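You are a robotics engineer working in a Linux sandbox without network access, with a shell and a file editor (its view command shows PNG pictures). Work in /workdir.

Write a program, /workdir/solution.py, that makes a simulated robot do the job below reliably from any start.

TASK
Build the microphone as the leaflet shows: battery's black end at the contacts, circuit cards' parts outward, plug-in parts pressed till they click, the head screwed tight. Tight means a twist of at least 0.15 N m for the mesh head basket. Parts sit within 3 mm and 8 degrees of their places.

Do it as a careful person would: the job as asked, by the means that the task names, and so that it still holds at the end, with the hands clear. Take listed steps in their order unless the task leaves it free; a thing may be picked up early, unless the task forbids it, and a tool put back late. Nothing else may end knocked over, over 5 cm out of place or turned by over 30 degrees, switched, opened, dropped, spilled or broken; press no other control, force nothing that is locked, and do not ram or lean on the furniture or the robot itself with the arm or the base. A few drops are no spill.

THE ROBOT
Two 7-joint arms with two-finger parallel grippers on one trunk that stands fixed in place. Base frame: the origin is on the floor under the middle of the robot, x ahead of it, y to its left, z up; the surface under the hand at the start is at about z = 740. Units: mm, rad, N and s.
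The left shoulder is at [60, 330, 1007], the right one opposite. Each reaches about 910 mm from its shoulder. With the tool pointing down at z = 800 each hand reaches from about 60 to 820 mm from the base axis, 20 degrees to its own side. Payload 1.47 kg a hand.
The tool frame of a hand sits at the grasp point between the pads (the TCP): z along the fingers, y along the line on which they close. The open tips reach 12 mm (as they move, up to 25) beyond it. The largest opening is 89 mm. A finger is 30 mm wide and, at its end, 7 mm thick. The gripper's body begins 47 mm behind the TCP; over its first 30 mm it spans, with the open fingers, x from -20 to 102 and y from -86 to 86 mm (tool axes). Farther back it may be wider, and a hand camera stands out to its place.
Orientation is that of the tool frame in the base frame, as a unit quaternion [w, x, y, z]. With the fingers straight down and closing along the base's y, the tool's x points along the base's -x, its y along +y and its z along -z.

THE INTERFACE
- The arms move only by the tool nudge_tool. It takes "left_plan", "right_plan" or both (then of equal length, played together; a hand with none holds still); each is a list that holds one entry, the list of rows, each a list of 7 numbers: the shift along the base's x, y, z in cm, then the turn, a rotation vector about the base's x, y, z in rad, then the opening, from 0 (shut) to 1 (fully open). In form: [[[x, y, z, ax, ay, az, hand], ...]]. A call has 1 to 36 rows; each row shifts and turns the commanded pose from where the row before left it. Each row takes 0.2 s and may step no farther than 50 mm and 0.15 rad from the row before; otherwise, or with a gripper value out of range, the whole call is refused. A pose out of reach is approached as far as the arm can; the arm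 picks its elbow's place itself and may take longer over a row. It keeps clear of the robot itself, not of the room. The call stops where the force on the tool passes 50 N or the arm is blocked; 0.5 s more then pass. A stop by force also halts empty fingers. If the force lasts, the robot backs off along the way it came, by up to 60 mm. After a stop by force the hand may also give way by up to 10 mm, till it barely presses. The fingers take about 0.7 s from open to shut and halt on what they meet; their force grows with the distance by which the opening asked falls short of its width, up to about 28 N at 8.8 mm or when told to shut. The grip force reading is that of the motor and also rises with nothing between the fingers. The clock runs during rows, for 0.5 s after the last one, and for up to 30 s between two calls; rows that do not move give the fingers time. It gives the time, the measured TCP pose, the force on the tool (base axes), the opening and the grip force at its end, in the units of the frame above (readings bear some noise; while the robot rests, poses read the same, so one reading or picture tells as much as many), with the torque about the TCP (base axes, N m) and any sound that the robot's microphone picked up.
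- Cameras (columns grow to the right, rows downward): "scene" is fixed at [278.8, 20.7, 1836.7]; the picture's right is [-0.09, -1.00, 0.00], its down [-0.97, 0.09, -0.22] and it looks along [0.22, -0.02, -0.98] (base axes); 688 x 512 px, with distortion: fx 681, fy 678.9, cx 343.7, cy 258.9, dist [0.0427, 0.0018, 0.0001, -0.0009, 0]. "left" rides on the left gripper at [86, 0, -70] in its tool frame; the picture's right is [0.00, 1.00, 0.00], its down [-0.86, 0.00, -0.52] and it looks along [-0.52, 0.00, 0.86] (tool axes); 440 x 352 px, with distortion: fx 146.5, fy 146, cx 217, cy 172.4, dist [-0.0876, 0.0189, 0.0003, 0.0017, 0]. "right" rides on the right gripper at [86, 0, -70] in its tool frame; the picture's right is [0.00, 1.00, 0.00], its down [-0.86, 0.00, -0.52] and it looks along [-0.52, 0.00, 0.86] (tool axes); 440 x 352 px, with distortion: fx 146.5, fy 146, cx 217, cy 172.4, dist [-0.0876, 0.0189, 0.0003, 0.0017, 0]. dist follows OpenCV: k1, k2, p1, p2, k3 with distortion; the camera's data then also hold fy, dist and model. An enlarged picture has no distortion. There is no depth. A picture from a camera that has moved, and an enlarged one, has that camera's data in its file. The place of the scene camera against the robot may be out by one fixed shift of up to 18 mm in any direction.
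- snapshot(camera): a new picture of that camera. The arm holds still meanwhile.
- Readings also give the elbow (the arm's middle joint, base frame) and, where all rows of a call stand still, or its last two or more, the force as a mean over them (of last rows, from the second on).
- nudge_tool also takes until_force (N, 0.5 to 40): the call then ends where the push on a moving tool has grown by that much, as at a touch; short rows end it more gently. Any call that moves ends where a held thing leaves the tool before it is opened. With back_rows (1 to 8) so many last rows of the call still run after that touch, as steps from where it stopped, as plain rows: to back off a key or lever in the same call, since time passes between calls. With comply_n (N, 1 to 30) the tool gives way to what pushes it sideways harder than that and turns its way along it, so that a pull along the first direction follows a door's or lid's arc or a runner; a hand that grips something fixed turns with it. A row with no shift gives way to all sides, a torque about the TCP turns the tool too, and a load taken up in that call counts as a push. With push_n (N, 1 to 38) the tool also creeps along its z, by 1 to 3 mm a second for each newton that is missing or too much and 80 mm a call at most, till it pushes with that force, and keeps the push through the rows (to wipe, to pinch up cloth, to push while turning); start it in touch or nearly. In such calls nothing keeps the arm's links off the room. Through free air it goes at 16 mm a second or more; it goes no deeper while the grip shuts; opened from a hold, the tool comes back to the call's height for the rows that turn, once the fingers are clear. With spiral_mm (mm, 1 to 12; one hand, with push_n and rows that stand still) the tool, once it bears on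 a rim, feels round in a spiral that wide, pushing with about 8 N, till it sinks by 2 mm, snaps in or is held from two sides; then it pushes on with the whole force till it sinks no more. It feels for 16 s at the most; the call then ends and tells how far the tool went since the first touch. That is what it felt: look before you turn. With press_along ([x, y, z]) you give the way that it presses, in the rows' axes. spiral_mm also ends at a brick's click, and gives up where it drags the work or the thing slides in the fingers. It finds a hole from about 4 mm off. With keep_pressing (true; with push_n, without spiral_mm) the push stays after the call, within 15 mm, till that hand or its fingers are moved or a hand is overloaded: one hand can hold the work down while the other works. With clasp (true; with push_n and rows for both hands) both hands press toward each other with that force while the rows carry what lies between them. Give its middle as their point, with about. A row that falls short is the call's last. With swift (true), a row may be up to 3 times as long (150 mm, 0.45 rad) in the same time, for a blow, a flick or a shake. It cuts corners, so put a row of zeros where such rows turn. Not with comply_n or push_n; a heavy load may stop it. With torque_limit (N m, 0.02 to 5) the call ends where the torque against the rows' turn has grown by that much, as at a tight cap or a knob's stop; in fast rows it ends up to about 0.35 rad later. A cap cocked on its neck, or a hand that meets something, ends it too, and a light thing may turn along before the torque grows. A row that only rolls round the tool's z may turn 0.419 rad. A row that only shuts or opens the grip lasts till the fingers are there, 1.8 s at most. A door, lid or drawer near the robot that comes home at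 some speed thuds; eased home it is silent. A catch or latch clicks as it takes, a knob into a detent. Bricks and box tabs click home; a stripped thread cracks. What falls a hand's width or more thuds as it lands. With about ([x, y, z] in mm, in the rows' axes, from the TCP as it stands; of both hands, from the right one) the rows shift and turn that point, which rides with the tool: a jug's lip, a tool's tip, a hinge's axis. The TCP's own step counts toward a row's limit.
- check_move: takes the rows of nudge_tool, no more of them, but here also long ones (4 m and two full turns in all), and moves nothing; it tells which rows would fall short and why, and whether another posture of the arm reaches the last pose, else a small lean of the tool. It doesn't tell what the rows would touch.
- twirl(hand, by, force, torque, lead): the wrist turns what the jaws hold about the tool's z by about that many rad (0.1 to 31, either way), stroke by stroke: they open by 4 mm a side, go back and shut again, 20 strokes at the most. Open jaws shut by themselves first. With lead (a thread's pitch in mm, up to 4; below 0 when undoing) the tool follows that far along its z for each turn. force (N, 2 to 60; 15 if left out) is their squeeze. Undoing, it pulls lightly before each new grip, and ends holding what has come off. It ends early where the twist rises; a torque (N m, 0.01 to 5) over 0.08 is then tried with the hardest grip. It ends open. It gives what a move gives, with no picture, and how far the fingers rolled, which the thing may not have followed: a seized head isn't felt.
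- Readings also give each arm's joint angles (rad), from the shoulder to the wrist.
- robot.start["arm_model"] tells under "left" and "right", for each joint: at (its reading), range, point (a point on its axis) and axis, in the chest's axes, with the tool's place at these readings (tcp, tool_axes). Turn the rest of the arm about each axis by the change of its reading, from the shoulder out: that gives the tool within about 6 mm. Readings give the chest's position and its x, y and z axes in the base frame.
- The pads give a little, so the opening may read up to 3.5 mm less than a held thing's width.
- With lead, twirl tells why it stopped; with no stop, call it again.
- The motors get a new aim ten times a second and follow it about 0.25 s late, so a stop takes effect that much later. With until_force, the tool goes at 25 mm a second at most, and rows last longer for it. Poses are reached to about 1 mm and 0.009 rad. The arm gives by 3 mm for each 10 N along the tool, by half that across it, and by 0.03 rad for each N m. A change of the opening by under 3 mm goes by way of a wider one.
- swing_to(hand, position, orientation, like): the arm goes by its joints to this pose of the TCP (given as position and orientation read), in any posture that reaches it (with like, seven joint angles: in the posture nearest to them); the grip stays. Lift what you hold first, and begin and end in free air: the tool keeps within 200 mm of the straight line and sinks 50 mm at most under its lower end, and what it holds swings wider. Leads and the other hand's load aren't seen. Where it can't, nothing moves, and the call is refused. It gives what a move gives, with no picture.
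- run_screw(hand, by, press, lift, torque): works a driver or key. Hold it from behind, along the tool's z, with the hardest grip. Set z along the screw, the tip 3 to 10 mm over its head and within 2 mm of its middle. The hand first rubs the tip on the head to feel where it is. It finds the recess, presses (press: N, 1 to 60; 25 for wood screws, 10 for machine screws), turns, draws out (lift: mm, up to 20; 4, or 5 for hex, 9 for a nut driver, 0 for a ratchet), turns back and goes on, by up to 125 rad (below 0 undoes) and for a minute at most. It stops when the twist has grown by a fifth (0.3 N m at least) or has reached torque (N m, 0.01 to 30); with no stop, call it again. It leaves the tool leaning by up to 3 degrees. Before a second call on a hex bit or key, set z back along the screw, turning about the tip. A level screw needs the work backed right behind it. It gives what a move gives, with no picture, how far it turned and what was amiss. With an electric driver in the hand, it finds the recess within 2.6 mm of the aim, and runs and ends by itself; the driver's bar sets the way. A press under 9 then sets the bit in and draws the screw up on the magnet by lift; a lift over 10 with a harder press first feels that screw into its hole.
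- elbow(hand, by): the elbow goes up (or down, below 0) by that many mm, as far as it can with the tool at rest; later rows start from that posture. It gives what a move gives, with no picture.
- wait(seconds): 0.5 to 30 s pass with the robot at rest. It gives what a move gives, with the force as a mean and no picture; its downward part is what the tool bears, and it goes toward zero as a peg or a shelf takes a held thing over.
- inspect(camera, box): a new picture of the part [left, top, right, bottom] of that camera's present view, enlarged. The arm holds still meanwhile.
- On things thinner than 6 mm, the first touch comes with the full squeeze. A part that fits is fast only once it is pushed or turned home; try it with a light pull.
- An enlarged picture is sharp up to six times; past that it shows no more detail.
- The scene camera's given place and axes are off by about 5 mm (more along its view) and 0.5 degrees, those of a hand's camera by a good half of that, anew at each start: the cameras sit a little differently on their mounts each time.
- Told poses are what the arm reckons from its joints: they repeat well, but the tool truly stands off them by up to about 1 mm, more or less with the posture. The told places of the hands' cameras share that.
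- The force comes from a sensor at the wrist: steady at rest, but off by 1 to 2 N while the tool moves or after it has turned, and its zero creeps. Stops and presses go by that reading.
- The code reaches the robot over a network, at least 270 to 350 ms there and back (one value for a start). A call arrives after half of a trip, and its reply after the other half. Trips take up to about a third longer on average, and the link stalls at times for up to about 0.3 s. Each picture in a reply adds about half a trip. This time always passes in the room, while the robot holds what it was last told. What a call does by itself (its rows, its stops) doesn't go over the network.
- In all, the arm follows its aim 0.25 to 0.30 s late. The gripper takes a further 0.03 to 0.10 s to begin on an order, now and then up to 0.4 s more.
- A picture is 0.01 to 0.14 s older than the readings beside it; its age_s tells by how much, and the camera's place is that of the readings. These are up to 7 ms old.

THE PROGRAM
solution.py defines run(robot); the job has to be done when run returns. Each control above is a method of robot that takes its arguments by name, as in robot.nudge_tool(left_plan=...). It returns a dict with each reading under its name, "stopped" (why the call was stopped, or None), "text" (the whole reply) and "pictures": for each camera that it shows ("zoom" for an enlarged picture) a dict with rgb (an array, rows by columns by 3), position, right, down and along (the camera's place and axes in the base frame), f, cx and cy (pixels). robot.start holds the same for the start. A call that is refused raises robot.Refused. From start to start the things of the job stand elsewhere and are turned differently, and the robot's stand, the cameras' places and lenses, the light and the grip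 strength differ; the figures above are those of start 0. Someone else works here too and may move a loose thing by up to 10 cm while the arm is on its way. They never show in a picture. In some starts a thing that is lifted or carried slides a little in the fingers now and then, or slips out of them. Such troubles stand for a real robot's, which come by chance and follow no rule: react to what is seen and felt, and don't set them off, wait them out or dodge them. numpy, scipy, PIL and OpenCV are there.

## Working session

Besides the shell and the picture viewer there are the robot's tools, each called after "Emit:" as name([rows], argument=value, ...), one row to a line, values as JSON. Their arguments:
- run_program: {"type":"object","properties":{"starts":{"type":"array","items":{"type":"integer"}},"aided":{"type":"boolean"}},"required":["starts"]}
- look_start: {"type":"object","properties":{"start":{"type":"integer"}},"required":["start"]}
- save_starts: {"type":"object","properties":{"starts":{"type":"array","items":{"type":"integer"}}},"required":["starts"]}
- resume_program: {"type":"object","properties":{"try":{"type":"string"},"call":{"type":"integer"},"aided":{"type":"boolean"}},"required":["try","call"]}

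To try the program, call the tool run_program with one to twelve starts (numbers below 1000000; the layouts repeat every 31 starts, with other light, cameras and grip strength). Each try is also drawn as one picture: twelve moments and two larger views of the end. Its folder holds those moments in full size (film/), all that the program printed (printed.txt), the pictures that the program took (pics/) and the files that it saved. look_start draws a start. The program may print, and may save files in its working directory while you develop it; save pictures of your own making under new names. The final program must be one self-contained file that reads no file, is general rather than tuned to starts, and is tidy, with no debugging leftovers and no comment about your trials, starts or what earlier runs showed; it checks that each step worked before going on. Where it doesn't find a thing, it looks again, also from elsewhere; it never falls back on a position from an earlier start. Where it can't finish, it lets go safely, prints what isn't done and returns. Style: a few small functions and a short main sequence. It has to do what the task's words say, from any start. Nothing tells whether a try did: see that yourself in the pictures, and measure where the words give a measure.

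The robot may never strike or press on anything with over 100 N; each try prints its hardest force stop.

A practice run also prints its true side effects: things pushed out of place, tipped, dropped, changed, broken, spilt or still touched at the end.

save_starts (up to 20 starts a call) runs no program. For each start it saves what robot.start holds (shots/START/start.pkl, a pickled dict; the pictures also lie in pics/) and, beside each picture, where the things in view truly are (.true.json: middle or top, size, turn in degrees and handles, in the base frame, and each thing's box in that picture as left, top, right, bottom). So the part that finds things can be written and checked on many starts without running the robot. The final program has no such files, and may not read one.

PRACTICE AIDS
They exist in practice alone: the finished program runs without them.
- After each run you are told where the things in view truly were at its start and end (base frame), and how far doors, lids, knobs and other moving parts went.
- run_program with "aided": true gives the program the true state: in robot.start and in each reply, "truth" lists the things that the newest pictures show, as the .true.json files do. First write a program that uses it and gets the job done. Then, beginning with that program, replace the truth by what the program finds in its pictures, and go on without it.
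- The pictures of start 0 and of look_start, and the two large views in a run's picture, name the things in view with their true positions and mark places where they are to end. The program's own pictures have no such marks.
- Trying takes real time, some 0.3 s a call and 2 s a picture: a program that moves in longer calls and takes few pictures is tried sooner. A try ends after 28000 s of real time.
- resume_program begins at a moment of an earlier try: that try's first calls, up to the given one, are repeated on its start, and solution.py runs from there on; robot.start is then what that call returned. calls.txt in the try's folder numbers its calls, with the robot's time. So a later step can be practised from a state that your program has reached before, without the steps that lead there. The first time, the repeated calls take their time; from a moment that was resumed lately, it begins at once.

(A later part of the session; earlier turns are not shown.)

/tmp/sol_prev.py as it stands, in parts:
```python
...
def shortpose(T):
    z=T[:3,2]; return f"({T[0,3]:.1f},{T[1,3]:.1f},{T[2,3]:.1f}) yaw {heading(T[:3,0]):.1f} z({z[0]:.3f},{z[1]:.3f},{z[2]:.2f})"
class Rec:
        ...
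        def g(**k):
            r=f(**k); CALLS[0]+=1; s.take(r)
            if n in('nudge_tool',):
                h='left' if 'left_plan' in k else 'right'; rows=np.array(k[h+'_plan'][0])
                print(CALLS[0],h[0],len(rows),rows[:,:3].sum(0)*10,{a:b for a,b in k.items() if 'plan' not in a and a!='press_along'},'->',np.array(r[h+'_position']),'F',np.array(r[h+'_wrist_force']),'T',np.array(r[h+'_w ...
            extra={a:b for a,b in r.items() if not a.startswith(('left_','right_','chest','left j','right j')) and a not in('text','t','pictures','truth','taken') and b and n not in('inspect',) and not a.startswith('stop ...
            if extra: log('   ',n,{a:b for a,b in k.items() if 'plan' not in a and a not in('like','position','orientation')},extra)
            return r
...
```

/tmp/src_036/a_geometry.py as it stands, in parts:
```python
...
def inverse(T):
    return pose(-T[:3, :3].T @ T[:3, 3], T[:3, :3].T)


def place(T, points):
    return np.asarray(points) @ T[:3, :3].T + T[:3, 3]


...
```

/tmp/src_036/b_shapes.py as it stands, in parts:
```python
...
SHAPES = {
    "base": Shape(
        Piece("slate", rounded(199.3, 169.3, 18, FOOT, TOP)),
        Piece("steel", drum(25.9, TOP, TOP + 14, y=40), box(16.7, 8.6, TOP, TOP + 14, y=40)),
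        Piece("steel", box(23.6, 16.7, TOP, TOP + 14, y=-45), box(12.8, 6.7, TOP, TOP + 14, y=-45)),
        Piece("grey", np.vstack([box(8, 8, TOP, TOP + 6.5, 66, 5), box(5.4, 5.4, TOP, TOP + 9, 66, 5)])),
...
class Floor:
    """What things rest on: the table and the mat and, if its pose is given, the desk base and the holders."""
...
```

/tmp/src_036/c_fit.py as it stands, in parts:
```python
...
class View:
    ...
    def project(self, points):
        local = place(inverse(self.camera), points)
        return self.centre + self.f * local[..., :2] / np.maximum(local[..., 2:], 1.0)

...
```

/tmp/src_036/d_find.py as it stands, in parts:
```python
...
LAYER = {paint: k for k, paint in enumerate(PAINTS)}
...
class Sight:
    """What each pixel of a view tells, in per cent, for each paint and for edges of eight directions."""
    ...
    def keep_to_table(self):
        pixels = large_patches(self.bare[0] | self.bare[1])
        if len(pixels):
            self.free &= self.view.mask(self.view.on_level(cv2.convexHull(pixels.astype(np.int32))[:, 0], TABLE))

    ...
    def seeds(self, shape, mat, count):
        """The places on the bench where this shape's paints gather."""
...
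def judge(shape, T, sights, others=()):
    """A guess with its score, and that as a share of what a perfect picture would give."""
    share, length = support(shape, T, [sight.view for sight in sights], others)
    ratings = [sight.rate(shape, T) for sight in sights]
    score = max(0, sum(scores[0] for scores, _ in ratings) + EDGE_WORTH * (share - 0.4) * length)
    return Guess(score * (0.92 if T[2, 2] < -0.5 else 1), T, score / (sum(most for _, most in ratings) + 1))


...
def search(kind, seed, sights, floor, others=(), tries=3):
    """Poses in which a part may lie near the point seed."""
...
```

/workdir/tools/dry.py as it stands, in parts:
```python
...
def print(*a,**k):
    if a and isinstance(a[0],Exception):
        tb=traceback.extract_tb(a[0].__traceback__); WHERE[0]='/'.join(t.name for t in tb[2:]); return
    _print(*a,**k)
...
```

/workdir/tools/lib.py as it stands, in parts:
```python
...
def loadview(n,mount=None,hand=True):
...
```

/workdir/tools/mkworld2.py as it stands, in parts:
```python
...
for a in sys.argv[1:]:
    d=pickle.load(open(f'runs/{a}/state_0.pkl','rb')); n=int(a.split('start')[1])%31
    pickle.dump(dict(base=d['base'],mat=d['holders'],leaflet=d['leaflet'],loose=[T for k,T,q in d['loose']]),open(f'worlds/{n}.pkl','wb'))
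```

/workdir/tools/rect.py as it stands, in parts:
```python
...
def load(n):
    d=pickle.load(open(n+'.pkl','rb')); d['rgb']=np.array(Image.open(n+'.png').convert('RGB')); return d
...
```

View /workdir/runs/036_start30/film.png

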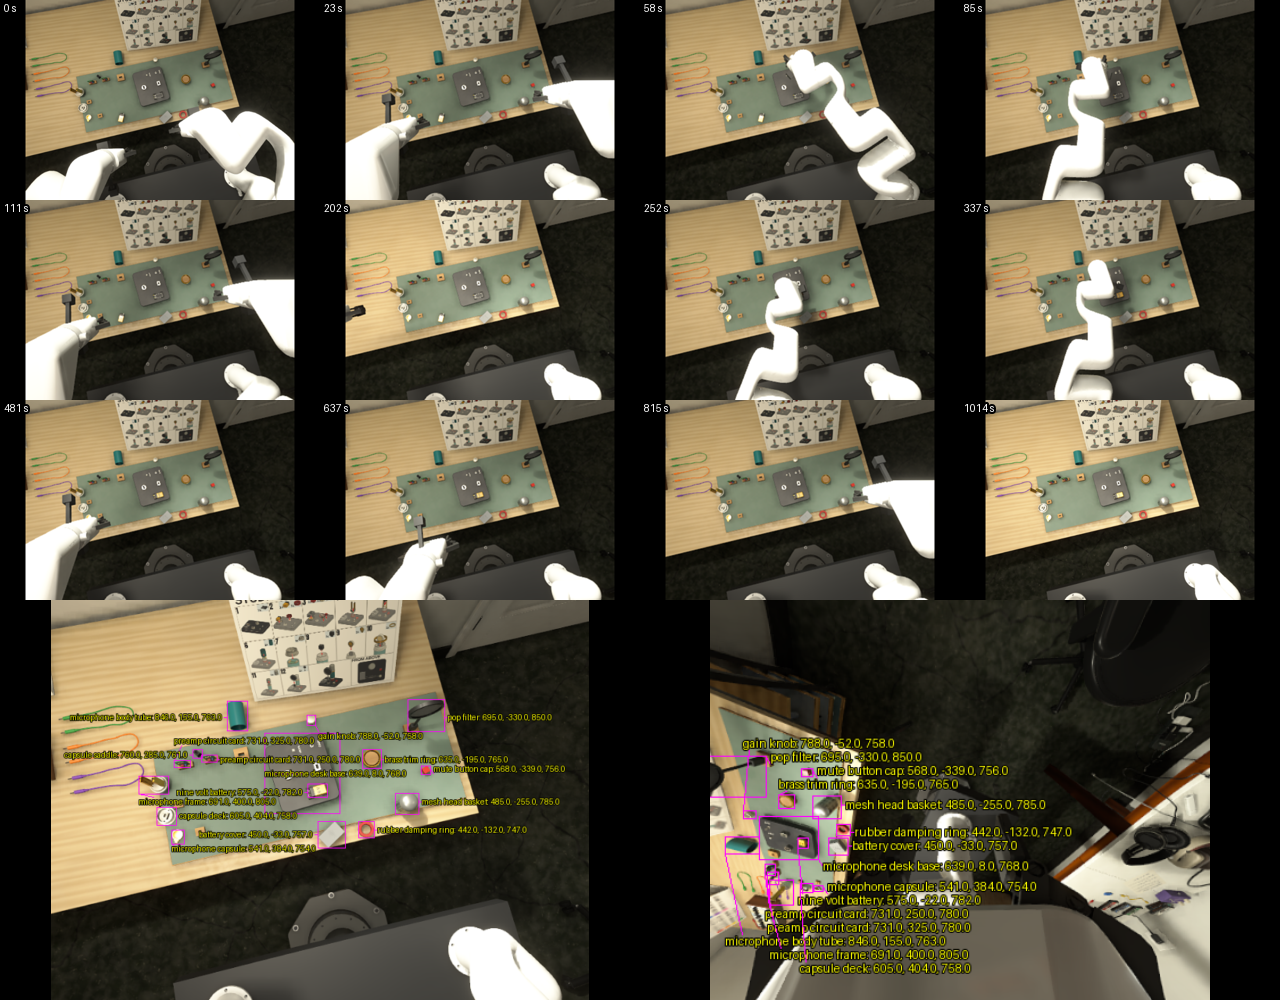

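```bash
cd /workdir && cat src/d_find.py; cat tools/refind.py; ls runs/036_start30 | grep -v jpg | tr '\n' ' '
```

```text
# ---------------------------------------------------------------- finding things

# Brightness, redness and blueness of each paint against the mat's, and how widely they vary.
PAINTS = {
    "mat": ((-0.1, 0, 0), (0.35, 0.025, 0.03)),
    "table": ((0.1, 0.24, -0.15), (0.35, 0.035, 0.045)),
    "wood": ((-0.2, 0.33, -0.26), (0.4, 0.05, 0.07)),
    "paper": ((0.3, 0.16, 0.03), (0.3, 0.035, 0.045)),
    "slate": ((-0.5, 0.11, 0.1), (0.25, 0.035, 0.045)),
    "grey": ((0.1, 0.11, 0.1), (0.3, 0.035, 0.045)),
    "black": ((-0.95, 0.11, 0.06), (0.45, 0.055, 0.06)),
    "steel": ((0.2, 0.13, 0.05), (0.5, 0.04, 0.07)),
    "mesh": ((-0.5, 0.1, 0.01), (0.45, 0.08, 0.07)),
    "red": ((-0.6, 0.92, 0.02), (0.45, 0.25, 0.08)),
    "yellow": ((0.1, 0.31, -0.75), (0.35, 0.08, 0.35)),
    "gold": ((0, 0.27, -0.55), (0.55, 0.12, 0.35)),
    "teal": ((-0.55, -0.4, 0.05), (0.45, 0.22, 0.08)),
    "green": ((-0.4, -0.2, -0.27), (0.35, 0.2, 0.1)),
    "blue": ((-0.5, -0.06, 0.44), (0.4, 0.1, 0.15)),
}
GLARE = np.array([(0.65, 0.13, 0.03), (0.2, 0.04, 0.06)])
GLARES = {"yellow": {0: 1, 0.5: 0.5}, "gold": {0: 1, 0.5: 0.3, 1: 0.2}, "steel": {0: 1, 1: 0.3}, "black": {0: 1, 0.3: 0.3},
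          "red": {0: 1, 0.4: 0.3}, "teal": {0: 1, 0.4: 0.3}}
MIRRORS = ("steel", "gold")
LAYER = {paint: k for k, paint in enumerate(PAINTS)}
EDGE_WORTH = 5.0  # a millimetre of edge counts as much as so many square millimetres of paint
BENCH = np.array([[-600, -270], [460, 340]])  # where parts are sought, in the mat's frame

Guess = namedtuple("Guess", "score pose quality")


def tints(rgb):
    """Brightness, redness and blueness."""
    light = np.log(rgb.astype(np.float32) + 10)
    return np.stack([light[..., 1], light[..., 0] - light[..., 1], light[..., 2] - light[..., 1]], axis=-1)


def mat_tint(view):
    """The mat's tint in an overview: it is the greenest of the large, light surfaces."""
    tint = tints(cv2.blur(view.rgb, (5, 5))[::4, ::4]).reshape(-1, 3)
    tint = tint[tint[:, 0] > np.percentile(tint[:, 0], 75) - 0.8]
    return np.median(tint[np.abs(tint[:, 1] - np.percentile(tint[:, 1], 15)) < 0.04], axis=0)


def paint_odds(tint, paint):
    """How likely a paint is to look like this, in plain light or with some glare on it."""
    odds, plain = 0, np.array(PAINTS[paint])
    for glare, chance in GLARES.get(paint, {0: 1}).items():
        mean, spread = np.float32(plain + glare * (GLARE - plain))
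        odds += np.float32(chance / spread.prod()) * np.exp(-0.5 * np.sum(((tint - mean) / spread) ** 2, axis=-1))
    return odds


def weave(view, scale):
    """How much each pixel looks like fine mesh, from 0 to 1."""
    light = np.log(view.rgb.mean(axis=2, dtype=np.float32) + 10)
    ripple = np.abs(light - cv2.GaussianBlur(light, (0, 0), 1.2 * scale))
    ripple = cv2.medianBlur(np.uint8(np.minimum(ripple * 1000, 255)), int(5 * scale) | 1).astype(np.float32)
    return np.clip(ripple / (np.median(ripple) + 3) / 2 - 1, 0, 1)


def edge_map(view, radians, scale):
    """How clear an edge with this normal lies near each pixel, from 0 to 1."""
    (x, y), c, s = view.slopes, np.float32(np.cos(radians)), np.float32(np.sin(radians))
    strength = np.maximum(norm(c * x + s * y) - norm(c * y - s * x), 0) / view.faint
    clarity = cv2.blur(strength ** 2 / (strength ** 2 + 2), (3, 3))
    return cv2.GaussianBlur(cv2.dilate(clarity, np.ones((int(scale) | 1,) * 2)), (0, 0), 0.6 * scale)


def large_patches(mask):
    """The pixels (column, row) of a mask's large patches."""
    mask = cv2.morphologyEx(mask.astype(np.uint8), cv2.MORPH_OPEN, np.ones((15, 15)))
    _, labels, stats, _ = cv2.connectedComponentsWithStats(mask)
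    return np.argwhere((mask > 0) & (stats[labels, cv2.CC_STAT_AREA] > 20000))[:, ::-1]


class Sight:
    """What each pixel of a view tells, in per cent, for each paint and for edges of eight directions."""

    def __init__(self, view, white, point, base=None):
        self.view, scale = view, view.scale(point)
        tint = tints(cv2.GaussianBlur(view.rgb, (0, 0), 1.2)) - white
        for paint in ("mat", "table", "slate"):
            mean = np.array(PAINTS[paint][0])
            alike = norm(tint[..., 1:] - mean[1:]) < 0.04
            if alike.mean() > 0.08:
                tint[..., 0] -= np.median(tint[alike, 0]) - mean[0] - 0.1
                break
        woven = weave(view, scale)
        odds = [paint_odds(tint, paint) * (0.05 + 6 * woven if paint == "mesh" else 1) + 5 for paint in PAINTS]
        ground, top = (odds[0] + odds[1] - 10) * (1 - 0.98 * woven) + 5, functools.reduce(np.maximum, odds)
        if base is not None:
            ground = np.where(view.mask(place(base, SHAPES["base"].pieces[0].corners)), odds[LAYER["slate"]], ground)
        self.bare = [(odds[k] == top) & (top > 100) for k in (0, 1)]
        self.maps = np.zeros((len(PAINTS) + 8, *top.shape), np.int8)
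        for k, paint in enumerate(PAINTS):
            evidence = np.tanh(np.log(odds[k] / ground) / 3) - 0.7 * np.tanh(np.log(top / odds[k]) / 6)
            self.maps[k] = 100 * np.maximum(evidence, -0.2 if paint == "mesh" else -1)
        for k in range(8):
            self.maps[len(PAINTS) + k] = 100 * edge_map(view, k * np.pi / 8, scale) - 35
        self.free = np.ones(top.shape, bool)
        self.free[[0, -1]] = self.free[:, [0, -1]] = False
        for shape, T in view.blockers:
            self.cover(shape.pieces, T)

    def cover(self, pieces, T):
        """Strikes out the pixels that these pieces account for."""
        for piece in pieces:
            self.free &= ~self.view.mask(place(T, piece.corners), 1.0)

    def keep_to_table(self):
        pixels = large_patches(self.bare[0] | self.bare[1])
        if len(pixels):
            self.free &= self.view.mask(self.view.on_level(cv2.convexHull(pixels.astype(np.int32))[:, 0], TABLE))

    def rate(self, shape, T, shifts=np.zeros((1, 2))):
        """How well the picture bears out a shape at T, shifted by each of these (x, y); and the best it could do."""
        view = self.view
        rows, paints, areas = shape.face(place(inverse(T), view.eye))
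        areas *= np.where(np.isin(paints, MIRRORS) & (rows[:, 3:] @ T[2, :3] < 0.4), 0.3, 1)
        every = len(rows) // 400 + 1
        edge_points, _, normals, lengths = view.outline(shape, T)
        ways = np.round(np.arctan2(normals[:, 1], normals[:, 0]) * 8 / np.pi).astype(int) % 8
        points = np.vstack([place(T, rows[::every, :3]), edge_points])
        layers = np.r_[[LAYER[paint] for paint in paints[::every]], len(PAINTS) + ways].astype(int)
        weights = np.r_[areas[::every] * every, EDGE_WORTH * lengths]
        uv = view.project(points)
        uv = uv + np.einsum("sk,knc->snc", shifts, [view.project(points + way) - uv for way in (X, Y)])
        u, v = np.clip(uv.round(), 0, np.array(self.free.shape[::-1]) - 1).astype(int).transpose(2, 0, 1)
        return (self.maps[layers, v, u] * self.free[v, u]) @ weights / 100, weights.sum()

    def seeds(self, shape, mat, count):
        """The places on the bench where this shape's paints gather."""
        view, paints = self.view, np.unique(shape.paints)
        evidence = np.maximum(self.maps[[LAYER[paint] for paint in paints]].max(axis=0), 0) * self.free / np.float32(100)
        pixels = np.stack(np.meshgrid(*[np.arange(0, size, 4) for size in self.free.shape[::-1]]), axis=-1)
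        points = view.on_level(pixels, TABLE + 5 + np.median(shape.size) / 2)
        local = place(inverse(mat), points)[..., :2]
        evidence = cv2.blur(evidence, (4, 4))[::4, ::4] * np.all((local > BENCH[0]) & (local < BENCH[1]), axis=-1)
        spread = shape.radius * view.scale(points.mean(axis=(0, 1))) / 4
        heat = cv2.GaussianBlur(evidence, (0, 0), 0.45 * spread) - 0.6 * cv2.GaussianBlur(evidence, (0, 0), 1.3 * spread)
        peaks = (heat >= cv2.dilate(heat, np.ones((int(spread) | 1,) * 2))) & (heat > 0.25 * heat.max()) & (heat > 0.02)
        return points[peaks][np.argsort(-heat[peaks])[:count]]


def settle(kind, T, floor, margin=0.0):
    """The pose in which a part at T comes to rest."""
    middle = PARTS[kind].middle * Z
    for _ in range(5):
        points = place(T, np.vstack([SHAPES[kind].points, SHAPES[kind].corners]))
        arms, heights = points - place(T, middle), points[:, 2] - floor.height(points, margin)
        low = heights < heights.min() + 0.2 * SHAPES[kind].radius
        rise, *tilt = linprog([1, 0, 0], -np.c_[np.ones(len(arms)), arms[:, 1], -arms[:, 0]][low], heights[low],
                              bounds=[(None, None), (-0.1, 0.1), (-0.1, 0.1)]).x
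        T = nudged(T, np.r_[0, 0, rise, tilt, 0], middle)
    return T


@functools.cache
def rests(kind):
    """The ways in which a part can lie on a level floor, with its bulk over the origin."""
    shape, turns = SHAPES[kind], PARTS[kind].turns
    rolls = range(0, 360 // turns if turns else 1, 30 if kind == "frame" else 90)
    sides = [turn(X, 90) @ turn(Z, roll) for roll in rolls] + [turn(X, 180)] * (kind not in (*REVERSIBLE, "battery"))
    found = []
    for side in [np.eye(4)] + sides * (kind != "base"):
        T = settle(kind, side, Floor(np.eye(4)))
        if angle(T[2, :3], side[2, :3]) < 20:
            repeats = turns if side[2, 2] ** 2 > 0.5 else 1 + (kind in REVERSIBLE)
            T = shifted(T, -place(T, shape.bulk) * [1, 1, 0])
            found += [turn(Z, yaw) @ T for yaw in range(0, 360 // repeats if repeats else 1, 5 if shape.size[2] > 150 else 10)]
    return found


def grid(reach, step):
    steps = np.arange(-(reach // step), reach // step + 1) * step
    return np.array(list(itertools.product(steps, steps)))


def best_shift(shape, T, sights, shifts):
    scores = sum(sight.rate(shape, T, shifts)[0] for sight in sights)
    return Guess(scores.max(), shifted(T, [*shifts[scores.argmax()], 0]), 0)


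def judge(shape, T, sights, others=()):
    """A guess with its score, and that as a share of what a perfect picture would give."""
    share, length = support(shape, T, [sight.view for sight in sights], others)
    ratings = [sight.rate(shape, T) for sight in sights]
    score = max(0, sum(scores[0] for scores, _ in ratings) + EDGE_WORTH * (share - 0.4) * length)
    return Guess(score * (0.92 if T[2, 2] < -0.5 else 1), T, score / (sum(most for _, most in ratings) + 1))


def distinct(shape, poses, shift, radians, count):
    """The first of these poses that differ from one another."""
    chosen = []
    for T in poses:
        steps = [difference(T, other, shape.centre) for other in chosen]
        if len(chosen) < count and all(norm(step[:3]) > shift or norm(step[3:]) > radians for step in steps):
            chosen.append(T)
    return chosen


def rest_fit(kind, T, views, floor, others=(), reach=4.0):
    """Fits a part that rests somewhere near T."""
    shape = SHAPES[kind]
    T = fit(shape, T, views, trust((9, 9, 3), (5, 5, 9)), others, reach)
    resting = settle(kind, T, floor, -1.0)
    step = difference(T, resting, shape.centre)
    resting = fit(shape, T, views, trust((5, 5, 0.5), (1, 1, 5)), others, 2.0, resting)
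    if abs(step[2]) < 2.5 and norm(step[3:]) < 0.08:
        return resting
    propped = fit(shape, T, views, trust(3, 5), others, 2.0)
    return propped if support(shape, propped, views, others)[0] > support(shape, resting, views, others)[0] + 0.08 else resting


def search(kind, seed, sights, floor, others=(), tries=3):
    """Poses in which a part may lie near the point seed."""
    shape, views = SHAPES[kind], [sight.view for sight in sights]
    shifts = grid(0.35 * shape.radius + 5, 1.2 * shape.step)
    rough = [best_shift(shape, shifted(T, [*seed[:2], floor.height(seed)]), sights, shifts) for T in rests(kind)]
    rough = [guess.pose for guess in sorted(rough, key=lambda guess: -guess.score) if guess.score > 0]
    return [rest_fit(kind, resting, views, floor, others, 8.0 if kind == "base" else 4.0)
            for T in distinct(shape, rough, shape.radius / 2, 0.45, tries)
            for resting in distinct(shape, [settle(kind, T, floor, margin) for margin in (-4, 4)], 2, 0.05, 2)]


def leanings(shape, T):
    """The pose T tilted in all directions."""
    tilts = [np.r_[0, 0, 0, radians * turn(Z, yaw)[:3, 0]] for yaw in range(0, 360, 30) for radians in (0.2, 0.4, 0.6)]
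    return [nudged(T, tilt, shape.centre) for tilt in tilts]


def fit_likeliest(shape, poses, sights, others):
    """Fits those of these rough poses that the sights bear out best, each shifted to where it suits them."""
    rough = sorted((best_shift(shape, T, sights, grid(15, 2.5)) for T in poses), key=lambda guess: -guess.score)
    return [fit(shape, guess.pose, [sight.view for sight in sights], trust(6, 8), others, 8.0) for guess in rough[:8]]


def search_propped(shape, T, sights, floor, others):
    """Poses near T in which a part leans on something."""
    poses = [shifted(T, (floor.height(place(T, shape.corners)) - place(T, shape.corners)[:, 2]).max() * Z)
             for T in leanings(shape, T)]
    return fit_likeliest(shape, poses, sights, others)


def merit(guess):
    return guess.score * guess.quality ** 0.5


def find_mat(sights):
    """The mat's pose, from overviews."""
    points = [sight.view.on_level(large_patches(sight.bare[0])[::5], TABLE + MAT[2]) for sight in sights]
    middle, size, degrees = cv2.minAreaRect(np.vstack(points)[:, :2].astype(np.float32))
    if np.abs(np.sort(size)[::-1] - MAT[:2]).max() > 60:
        raise Setback("the mat is not to be seen")
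    ways = [pose((*middle, TABLE + MAT[2])) @ turn(Z, degrees + 90 * (size[0] < size[1]) + flip) for flip in (0, 180)]
    rough = max((best_shift(SHAPES["holders"], T, sights, grid(24, 3)) for T in ways), key=lambda guess: guess.score)
    return fit(MAT_WITH_HOLDERS, rough.pose, [sight.view for sight in sights], trust((9, 9, 0.1), (0.02, 0.02, 2)), reach=8.0)


def find_leaflet(sights, mat):
    guesses = [best_shift(SHAPES["leaflet"], mat @ pose((0, 260, -MAT[2])) @ turn(Z, yaw), sights, grid(170, 7))
               for yaw in range(-24, 25, 3)]
    return fit_leaflet(max(guesses, key=lambda guess: guess.score).pose, sights)


def fit_leaflet(T, sights):
    shape, weights, views = SHAPES["leaflet"], trust((9, 9, 0.05), (0.02, 0.02, 3)), [sight.view for sight in sights]
    fits = [fit(shape, T @ pose(aside * X), views, weights, reach=8.0) for aside in range(-40, 41, 10)]
    return max(fits, key=lambda T: judge(shape, T, sights).score)


def weighed(part, guess):
    """A guess that counts for more where the part was last seen, and for less where it was sought in vain."""
    centre, odds = place(guess.pose, part.shape.centre), 0.57 if guess.pose[2, 2] < -0.5 else 1.0
    odds *= 0.3 ** sum(norm(centre - old) < 15 for old in part.not_at)
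    odds *= 1.4 if part.pose is not None and norm(centre - part.centre) < 8 else 1.0
    return guess._replace(score=odds * merit(guess))


def lead(shape, guesses):
    """By how much the first guess beats the best one in another place."""
    centres = [place(guess.pose, shape.centre) for guess in guesses]
    rivals = [guess.score for guess, centre in zip(guesses, centres) if norm(centre - centres[0]) > shape.radius]
    return guesses[0].score - max(rivals, default=0) if guesses else -np.inf


def find_parts(parts, sights, floor):
    """Gives each part the pose in which it shows in the overviews, or none; the least doubtful goes first."""
    tried = {(part, sight): ([], []) for part in parts for sight in sights}
    for (part, sight), (_, poses) in tried.items():
        if part.pose is not None:
            poses.append(fit(part.shape, part.pose, [sight.view], trust((2, 2, 0.5), 1), reach=2.0))

    def ranked(part):
        guesses = []
        for sight in sights:
            seeds, poses = tried[part, sight]
            for seed in sight.seeds(part.shape, floor.mat, 4):
                if all(norm(seed - old) > 8 for old in seeds):
                    seeds.append(seed)
                    poses += search(part.kind, seed, [sight], floor)
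            judged = [weighed(part, judge(part.shape, T, [sight])) for T in poses]
            guesses += [guess for guess in judged if guess.quality > 0.08]
            poses[:] = [guess.pose for guess in judged if guess.quality > 0.08]
        return sorted(guesses, key=lambda guess: -guess.score)

    left = list(parts)
    while left:
        part, guesses = max([(part, ranked(part)) for part in left], key=lambda pair: lead(pair[0].shape, pair[1]))
        left.remove(part)
        _, part.pose, part.quality = guesses[0] if guesses else Guess(0, None, 0)
        part.examined = False
        for sight in sights if guesses else ():
            sight.cover(part.shape.pieces, part.pose)
__name__='x'
import sys; args=sys.argv[1:]; sys.argv=['x']
exec(open('/workdir/tools/det.py').read())
# refind.py RUN KIND CALL... : a survey again for one kind, from the dumped overviews ending at these calls
run,kind='runs/'+args[0],args[1]; ims=[]
for call in map(int,args[2:]):
    sts=sorted([pickle.load(open(s,'rb')) for s in glob.glob(run+'/state_*.pkl')],key=lambda s:s['calls']); st=[s for s in sts if s['calls']<=call][-1]
    b=Bench(FakeRobot(0)); b.base.pose,b.holders.pose,b.leaflet.pose=st['base'],st['holders'],st['leaflet']; b.loose=[]; b.in_holders={}
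    for k,seat in st['built']: t=Thing(k); b.loose.append(t); b.build_in(t,seat)
    b.loose=[Thing(kind)]; hv=[]
    for h,e in zip(b.hands,st['hands']):
        h.white=e['white']; fs=sorted(glob.glob(f'{run}/over_{h.name}_*.pkl'),key=lambda f:int(f.split('_')[-1][:-4]))
        hv.append((h,loadview([f for f in fs if int(f.split('_')[-1][:-4])<=call][-1][:-4])))
    TRUTH.clear(); TRUTH.update(max((v.d for h,v in hv),key=lambda d:len(d['truth']))['truth']); out=[]; log=lambda *x:out.append(x); t0=time.time()
    b.read_overviews(hv); p=b.loose[0]; print(call,*out[-1],shortpose(p.pose) if p.pose is not None else '',[(t['centre'],t['tilt']) for t in truthof(kind)],'%.0fs'%(time.time()-t0),flush=True)
    if p.pose is not None:
        v=min((v for h,v in hv),key=lambda v:norm(v.eye-p.centre)); ims.append(cv2.resize(overlay(v,[(p.shape,p.pose)],2,(p.centre,170),.65),(500,500),interpolation=cv2.INTER_AREA))
ims=ims[:6]
while len(ims)%3: ims.append(ims[0]*0)
cv2.imwrite('view/a.png',np.vstack([np.hstack(ims[i:i+3]) for i in range(0,len(ims),3)])[...,::-1])
across_145.pkl calib_39.pkl calib_41.pkl calib_43.pkl calib_46.pkl calib_48.pkl calib_50.pkl calls.txt exam_129_0.pkl exam_129_1.pkl film film.png hold_136.pkl hold_146.pkl log.txt over_left_106.pkl over_left_174.pkl over_left_19.pkl over_left_220.pkl over_left_270.pkl over_left_320.pkl over_left_366.pkl over_left_415.pkl over_left_465.pkl over_left_515.pkl over_left_564.pkl over_left_70.pkl over_right_123.pkl over_right_187.pkl over_right_237.pkl over_right_287.pkl over_right_337.pkl over_right_36.pkl over_right_379.pkl over_right_432.pkl over_right_482.pkl over_right_532.pkl over_right_577.pkl over_right_87.pkl pics printed.txt seat_157.pkl seat_195.pkl seat_200.pkl seat_245.pkl seat_250.pkl seat_295.pkl seat_300.pkl seat_345.pkl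 seat_350.pkl seat_387.pkl seat_394.pkl seat_440.pkl seat_445.pkl seat_490.pkl seat_495.pkl seat_540.pkl seat_547.pkl seat_585.pkl seat_590.pkl site_142_0.pkl site_142_1.pkl solution.py state_0.pkl state_1.pkl trace.txt 
```

```bash
cd /workdir && sed -n 50,198p src/h_bench.py
```

```text
        without = [*without, *[hand.load for hand in self.hands]]
        return [thing for thing in (self.base, self.holders, self.leaflet, *self.loose)
                if thing.pose is not None and thing not in without]

    def space(self, *without, headroom=0.0):
        """The room that all other things leave free; headroom keeps the arms over things that are not known yet."""
        points = np.vstack([place(thing.pose, thing.shape.points) for thing in self.things(*without)])
        return Space(points, Floor(shifted(self.mat, headroom * Z)))

    def others(self, *without):
        return [(thing.shape, thing.pose) for thing in self.things(*without)]

    def park(self, hand, space=None):
        if hand not in self.parked:
            hand.travel(space or self.space(), pose((190, 620 * hand.side, 1130)) @ turn(Z, 180 + 65 * hand.side) @ DOWN)
            self.parked.add(hand)

    def use(self, hand, space=None):
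        """Takes the other hand out of this one's way."""
        self.park(hand.other, space)
        self.parked.discard(hand)
        return hand

    def sights(self, hand_views, point, *without):
        """Sights in which all things but these are struck out."""
        sights = [Sight(view, hand.white, point, self.base.pose) for hand, view in hand_views]
        for sight, thing in itertools.product(sights, self.things(*without)):
            sight.cover(thing.shape.pieces[thing is self.base:], thing.pose)
        return sights

    def find_base(self, hand_views):
        """Finds the desk base anew in overviews."""
        plain = Thing("base")
        sights = [Sight(view, hand.white, self.mat[:3, 3]) for hand, view in hand_views]
        for sight in sights:
            sight.keep_to_table()
            sight.cover(self.leaflet.shape.pieces, self.leaflet.pose)
        find_parts([plain], sights, Floor(self.mat))
        log('base found', plain.quality, shortpose(plain.pose)) #DEV
        if plain.quality < 0.4:
            raise Setback("the desk base is not to be seen")
        self.base.pose = shifted(plain.pose, (self.mat[2, 3] - FOOT - plain.pose[2, 3]) * Z)

    def first_look(self):
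        """Finds the mat, the leaflet and the desk base from high above."""
        for number in range(len(STATIONS)):
            try:
                for hand in self.hands:
                    hand.swing(station_pose(hand, number))
                hand_views = [(hand, overview(hand)) for hand in self.hands]
                for hand, view in hand_views:
                    hand.white = mat_tint(view)
                sights = [Sight(view, hand.white, view.eye * [1, 1, 0] + TABLE * Z) for hand, view in hand_views]
                self.set_mat(find_mat(sights))
                self.leaflet.pose = find_leaflet(sights, self.mat)
                self.find_base(hand_views)
                return hand_views
            except self.setbacks as setback:
                print(setback)
        raise Setback("the kit is not to be seen")

    def set_mat(self, T):
        self.holders.pose = T
        for part, place_on_mat in self.in_holders.items():
            part.pose = T @ place_on_mat

    def calibrate(self, hand, first_view):
        """Finds how the hand's camera sits, from the fingers and from views of the desk base or the holders."""
        space = self.space(headroom=112)
        self.use(hand, space)
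        target, middle = self.base, place(self.base.pose, TOP * Z)
        if norm((middle - hand.arm.shoulder)[:2]) > 700:
            target, middle = self.holders, place(self.mat, (-290 * hand.side * np.sign(-self.mat[1, 0]), 50, 10))
        out, views = heading(middle - hand.arm.shoulder), [first_view]
        for yaw, rise in ((90, 58), (180, 75), (270, 58)):
            level = turn(Z, out + yaw * hand.side) @ DOWN
            eye = middle + (np.cos(np.radians(rise)) * level[:3, 0] / np.sin(np.radians(rise)) + Z) * (980 - middle[2])
            tools = [turn(turn(Z, out)[:3, 1], -lean) @ level for lean in (rise // 5, 25, 40)]
            tools = np.array([shifted(T, eye - place(T, CAMERA[:3, 3])) for T in tools])
            postures, ok = hand.arm.solve(tools)
            for k in np.flatnonzero(ok & (space.gap(carried(tools, hand.balls())) > 10))[:1]:
                hand.travel(space, tools[k], postures[k])
                views.append(hand.view(middle[None], 125))
                dumpview(views[-1], 'calib_%d' % CALLS[0]) #DEV
        T, correction = fit_mount(target.shape, target.pose, views, finger_shape(hand.opening))
        hand.mount = nudged(hand.mount, correction)
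        log('calib', hand.name, target.kind, len(views), shortpose(T), correction * [1, 1, 1, 57, 57, 57]) #DEV
        if target is self.base:
            self.base.pose = T
        self.park(hand, space)

    def survey(self):
        """Looks the whole bench over, each time from other places, and finds the loose parts."""
        self.surveys += 1
        for hand in sorted(self.hands, key=lambda hand: hand in self.parked):
            self.parked.discard(hand)
            hand.travel(self.space(headroom=112), station_pose(hand, self.surveys - 1))
            if not hand.load and hand.asked != WIDE:
                hand.grip(WIDE)
        self.read_overviews([(hand, overview(hand)) for hand in self.hands])
        self.stale = False

    def read_overviews(self, hand_views):
        views, level = [view for _, view in hand_views], trust((5, 5, 0.01), (0.002, 0.002, 1))
        self.set_mat(fit(MAT_WITH_HOLDERS, self.mat, views, level, self.others(self.holders), 4.0))
        self.leaflet.pose = fit_leaflet(self.leaflet.pose, self.sights(hand_views, self.mat[:3, 3], self.leaflet, *self.loose))
        fits = [(fit(self.base.shape, self.base.pose, [view], level, reach=4.0), view) for view in views]
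        share = max(support(self.base.shape, T, [view])[0] for T, view in fits)
        log('survey base %.2f' % share, 'mat', shortpose(self.mat)) #DEV
        if share < 0.45:
            self.find_base(hand_views)
        parts = [part for part in self.loose if part not in (*self.in_holders, *[hand.load for hand in self.hands])]
        sights = self.sights(hand_views, self.mat[:3, 3], *parts)
        for sight in sights:
            sight.keep_to_table()
        find_parts(parts, sights, self.floor)
        log('survey', ' '.join('%s %.2f%s' % (p.kind, p.quality, offtruth(p)) for p in parts)) #DEV

    def examine(self, hand, part, views):
        """Finds a part exactly in close views."""
        level, before = trust((3, 3, 0.01), 0.002), part.pose
        self.holders.pose = fit(MAT_WITH_HOLDERS, self.mat, views, level, self.others(self.holders), 4.0)
        for thing in self.things(part):
            if thing in self.loose and norm(thing.centre - part.centre) < thing.shape.radius + part.shape.radius + 25:
                thing.pose = fit(thing.shape, thing.pose, views, trust(1.5, 2), self.others(thing), 2.0)
        sights, others = self.sights([(hand, view) for view in views], part.centre, part), self.others(part)
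        if part in self.in_holders:
            poses = [fit(part.shape, before, views, trust((3, 3, 0.7), (2, 2, 1)), others, 4.0)]
        else:
            poses = [rest_fit(part.kind, before, views, self.floor, others)]
            poses += search(part.kind, place(before, part.shape.bulk), sights, self.floor, others, 5 if part.shape.radius > 20 else 8)
        guesses = [judge(part.shape, T, sights, others) for T in poses]
        if part not in self.in_holders and support(part.shape, max(guesses, key=merit).pose, views, others)[0] < 0.55:
            guesses += [judge(part.shape, T, sights, others) for T in search_propped(part.shape, before, sights, self.floor, others)]
        best = max(guesses, key=lambda guess: merit(guess) * (1.04 if guess is guesses[0] else 1))
        log('examine', part.kind, ['%.0f/%.2f' % (g.score, g.quality) for g in (guesses[0], best)], len(guesses), 'sup %.2f' % support(part.shape, best.pose, views, others)[0], shortpose(best.pose), difference(part.pose, nearest_likeness(part.kind, best.pose, part.pose), part.shape.centre) * [1, 1, 1, 57, 57, 57]) #DEV
        for v in views: dumpview(v, 'exam_%d_%d' % (CALLS[0], views.index(v)), kind=part.kind, T=best.pose, T0=part.pose, white=hand.white, mat=self.mat, base=self.base.pose, things=[(t.kind, t.pose) for t in self.things(part)]) #DEV
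        if best.quality < 0.2 and support(part.shape, best.pose, views, others)[0] < 0.45:
            self.lose(part)
            raise Setback("the %s is not where it was seen" % part.kind)
        part.pose, part.examined = nearest_likeness(part.kind, best.pose, part.pose), True

    def refit_base(self, wide_views, close_views):
        """Finds the desk base exactly, most of all where the close views show it."""
        shape, others = self.base.shape, self.others(self.base)
        T = fit(shape, self.base.pose, wide_views, trust((4, 4, 0.7), (0.15, 0.15, 2)), others, 4.0)
        exact = fit(shape, T, close_views, trust((0.6, 0.6, 0.4), (0.03, 0.03, 0.1)), others, 1.0)
        shares = [support(shape, T, wide_views, others)[0], support(shape, exact, close_views, others)[0]]
        log('refit base', np.round(shares, 2), difference(self.base.pose, T) * [1, 1, 1, 57, 57, 57], difference(T, exact)[:3], shortpose(exact)) #DEV
```

```bash
cd /workdir && export OMP_NUM_THREADS=1 OPENBLAS_NUM_THREADS=1 && cat > tools/dbg30.py <<'EOF'
__name__='x'
import sys; args=sys.argv[1:]; sys.argv=['x']
exec(open('/workdir/tools/det.py').read())
run='runs/036_start30'
st=pickle.load(open(run+'/state_0.pkl','rb'))
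ims=[]
P=np.array([442,-132,747.])
for name,e,call in (('right',st['hands'][1],87),('right',st['hands'][1],123),('left',st['hands'][0],70)):
    v=loadview(f'{run}/over_{name}_{call}')
    s=Sight(v,e['white'],st['holders'][:3,3],st['base']); s.keep_to_table()
    uv=v.project(P[None])[0]; print(name,call,uv,v.rgb.shape, place(inverse(st['holders']),P))
    u,w=uv.astype(int); 
    if not(0<u<v.rgb.shape[1] and 0<w<v.rgb.shape[0]): continue
    a=v.rgb.copy(); a[~s.free]//=2
    pad=lambda x:np.pad(x,((150,150),(150,150),(0,0)))[w:w+300,u:u+300]
    m=np.repeat((s.maps[LAYER['red']].astype(int)+100).astype(np.uint8)[...,None],3,2)
    ims.append(np.vstack([pad(a),pad(m)]))
    sd=s.seeds(SHAPES['rubber ring'],st['holders'],4); print(sd.round())
    for T in search('rubber ring',P,[s],Floor(st['holders'],st['base'])): g=judge(SHAPES['rubber ring'],T,[s]); print(shortpose(T),g.score,g.quality)
cv2.imwrite('view/a.png',cv2.resize(np.hstack(ims),None,fx=1.5,fy=1.5)[...,::-1])
EOF
python3 tools/dbg30.py
```

```text
right 87 [432.94 846.5 ] (1192, 1328, 3) [ 122.43 -187.6    -2.05]
[[ 565. -335.  767.]]
(442.4,-129.4,761.9) yaw 10.8 z(0.188,-0.982,-0.01) 0 0.0
(441.6,-128.1,761.8) yaw 12.4 z(0.209,-0.978,0.01) 0 0.0
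(440.2,-143.0,761.9) yaw 167.2 z(0.222,0.975,0.00) 0 0.0
(440.6,-148.9,761.9) yaw 176.3 z(0.067,0.998,-0.00) 0 0.0
right 123 [429.31 848.14] (1192, 1328, 3) [ 122.43 -187.6    -2.05]
[[ 567. -339.  767.]]
(444.4,-129.8,761.9) yaw 13.0 z(0.224,-0.975,0.00) 0 0.0
(445.5,-127.9,761.9) yaw 3.7 z(0.059,-0.998,0.01) 0 0.0
(449.2,-140.8,765.4) yaw 71.0 z(0.886,-0.439,0.15) 0 0.0
(449.9,-140.4,763.4) yaw 74.3 z(0.541,-0.505,0.67) 0 0.0
(446.4,-145.3,762.1) yaw -176.8 z(-0.057,0.998,-0.02) 0 0.0
(446.6,-143.4,761.9) yaw 174.9 z(0.087,0.996,0.00) 0 0.0
left 70 [1322.93  846.58] (1192, 1328, 3) [ 122.43 -187.6    -2.05]
[[734. 254. 767.]
 [734. 330. 767.]]
(446.6,-120.7,762.0) yaw 18.0 z(0.285,-0.958,0.04) 0 0.0
(444.7,-115.6,755.1) yaw 36.6 z(0.076,-0.670,0.74) 0 0.0
(441.5,-132.5,740.4) yaw -1.5 z(0.005,0.009,1.00) 343.679176175731 0.14979541903058113
(439.6,-140.1,740.4) yaw -6.3 z(0.004,0.003,1.00) 27.286747842276686 0.014095004046604244
(444.2,-123.3,761.9) yaw 53.7 z(0.806,-0.592,0.00) 0 0.0
(443.7,-122.5,762.0) yaw 52.5 z(0.790,-0.614,0.00) 0 0.0
```

View /workdir/view/a.png

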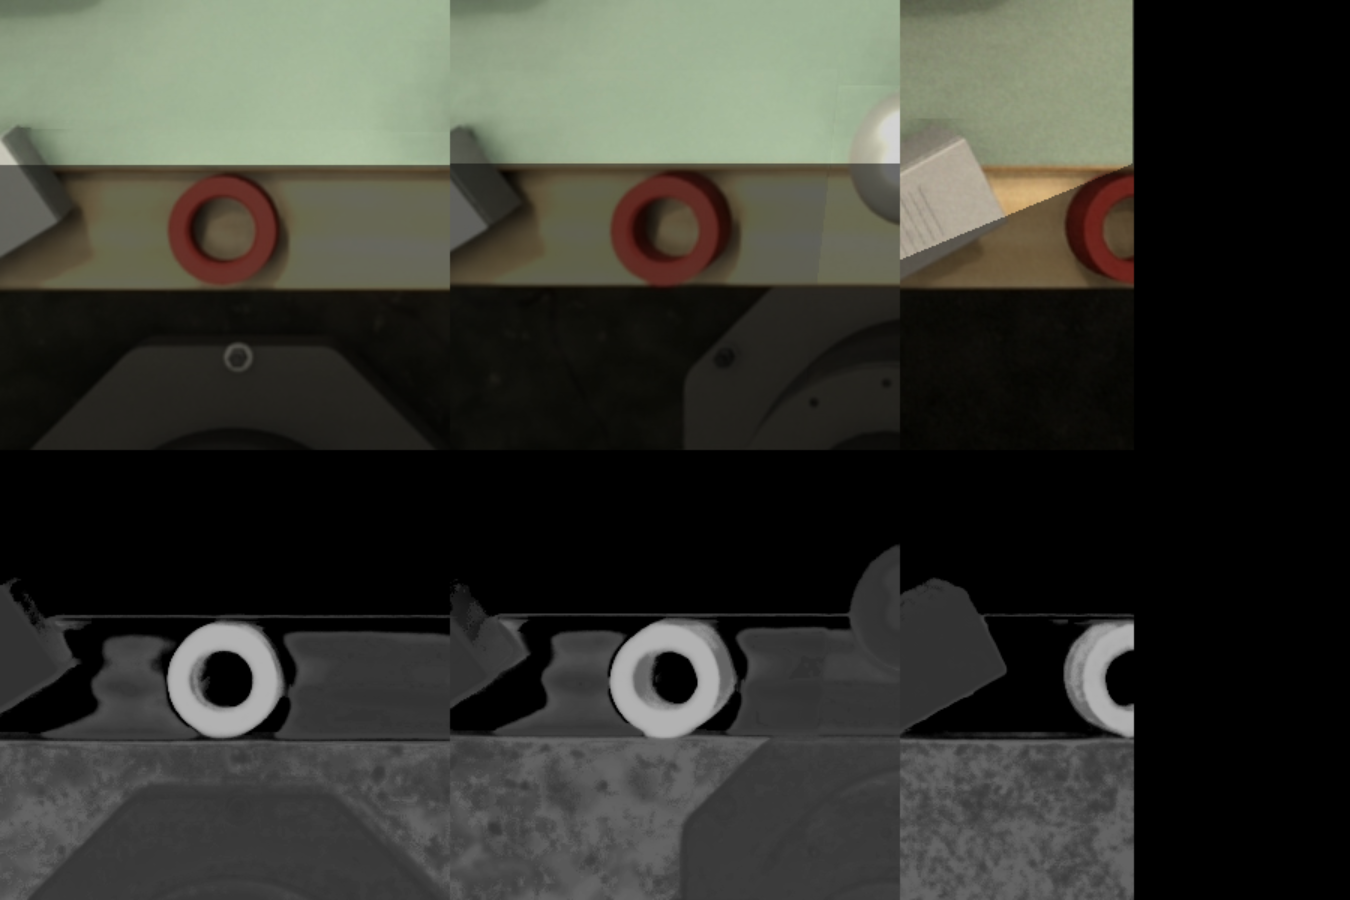

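```bash
cd /workdir && export OMP_NUM_THREADS=1 OPENBLAS_NUM_THREADS=1 && cat > tools/maskchk.py <<'EOF'
__name__='x'
import sys; args=sys.argv[1:]; sys.argv=['x']
exec(open('/workdir/tools/det.py').read())
ims=[]
for run in sorted(glob.glob('runs/03[03456]_start*'))[int(args[0]):int(args[1])]:
    if not os.path.exists(run+'/state_0.pkl'): continue
    st=pickle.load(open(run+'/state_0.pkl','rb')); row=[]
    for name,e in zip(('left','right'),st['hands']):
        fs=sorted(glob.glob(f'{run}/over_{name}_*.pkl'),key=lambda f:int(f.split('_')[-1][:-4]))
        v=loadview(fs[1][:-4]); s=Sight(v,e['white'],st['holders'][:3,3],st['base']); s.free[:]=True; s.keep_to_table()
        a=v.rgb.copy(); a[~s.free]=a[~s.free]//2+np.uint8([0,0,90])
        cv2.polylines(a,[np.int32(v.project(place(st['holders'],np.array([[-600,-270,0],[460,-270,0],[460,340,0],[-600,340,0.]]))))],True,(255,0,0),4)
        row.append(cv2.resize(a,(200,180),interpolation=cv2.INTER_AREA))
    im=np.hstack(row); cv2.putText(im,run[5:],(2,14),0,0.45,(255,255,0),1); ims.append(im)
while len(ims)%4: ims.append(ims[0]*0)
cv2.imwrite('view/a.png',np.vstack([np.hstack(ims[i:i+4]) for i in range(0,len(ims),4)])[...,::-1])
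EOF
time python3 tools/maskchk.py 0 32; grep -n "^MAT\b\|^MAT =" src/*.py
```

```text
src/b_shapes.py:17:MAT = np.array([845.0, 325.5, 9.0])
real	1m30.283s
user	1m24.955s
sys	0m4.530s
```

View /workdir/view/a.png

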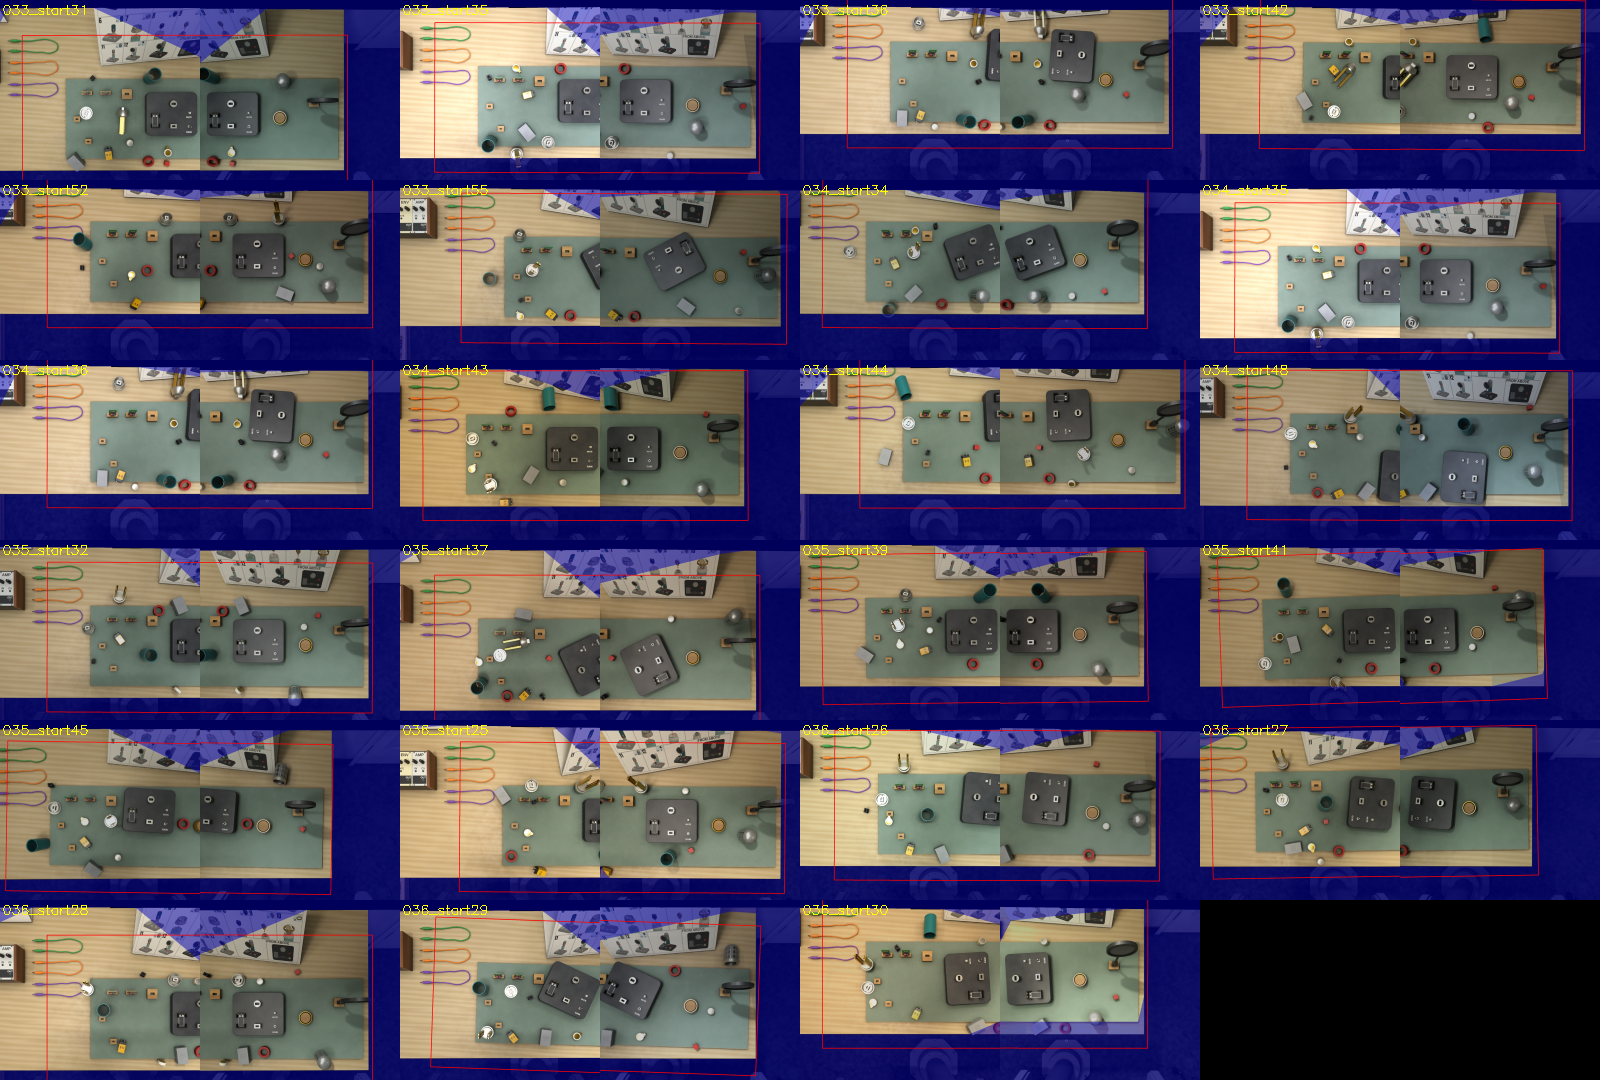

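```bash
cd /workdir && export OMP_NUM_THREADS=1 OPENBLAS_NUM_THREADS=1 && grep -n "def mask" -A12 src/c_fit.py; grep -n "^def block\|^def box\|^def balls" -A6 src/*.py | head -40; grep -n "keep_to_table" -r src tools dev | cut -c1-80
```

```text
43:    def mask(self, corners, margin=0.0):
44-        """The pixels that a convex body with these corners covers, widened by margin mm."""
45-        canvas = np.zeros(self.rgb.shape[:2], np.uint8)
46-        corners = corners[(corners - self.eye) @ self.camera[:3, 2] > 5]
47-        if len(corners):
48-            outline = cv2.convexHull(self.project(corners).round().astype(np.int32))
49-            cv2.fillConvexPoly(canvas, outline, 1)
50-            cv2.polylines(canvas, [outline], True, 1, int(2 * margin * min(self.scale(corners.mean(axis=0)), 10)) + 1)
51-        return canvas > 0
52-
53-    def shows(self, points, others=()):
54-        """Which points lie in the picture, hidden neither by the hand nor by the others (shape, pose)."""
55-        uv = self.project(points)
src/a_geometry.py:84:def box(width, depth, z0, z1, x=0.0, y=0.0, tip=0.0):
src/a_geometry.py-85-    """Corners of a box; tip chamfers its lower end."""
src/a_geometry.py-86-    levels = [(z0, tip), (z0 + tip, 0), (z1, 0)] if tip else [(z0, 0), (z1, 0)]
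src/a_geometry.py-87-    return np.array([(x + a * (width / 2 - cut), y + b * (depth / 2 - cut), z)
src/a_geometry.py-88-                     for z, cut in levels for a in (-1, 1) for b in (-1, 1)])
src/a_geometry.py-89-
src/a_geometry.py-90-
--
src/e_arm.py:13:def balls(xs, ys, zs, radius):
src/e_arm.py-14-    return [(*centre, radius) for centre in itertools.product(xs, ys, zs)]
src/e_arm.py-15-
src/e_arm.py-16-
src/e_arm.py-17-def finger_balls(opening):
src/e_arm.py-18-    """The fingers and their links as rows of centre and radius, in the tool's frame."""
src/e_arm.py-19-    half, end = opening / 2, tip(opening)
src/d_find.py:113:    def keep_to_table(self):
src/h_bench.py:85:            sight.keep_to_table()
src/h_bench.py:164:            sight.keep_to_table()
tools/dbg30.py:10:    s=Sight(v,e['white'],st['holders'][:3,3],st['base']); s.ke
tools/maskchk.py:10:        v=loadview(fs[1][:-4]); s=Sight(v,e['white'],st['hol
```

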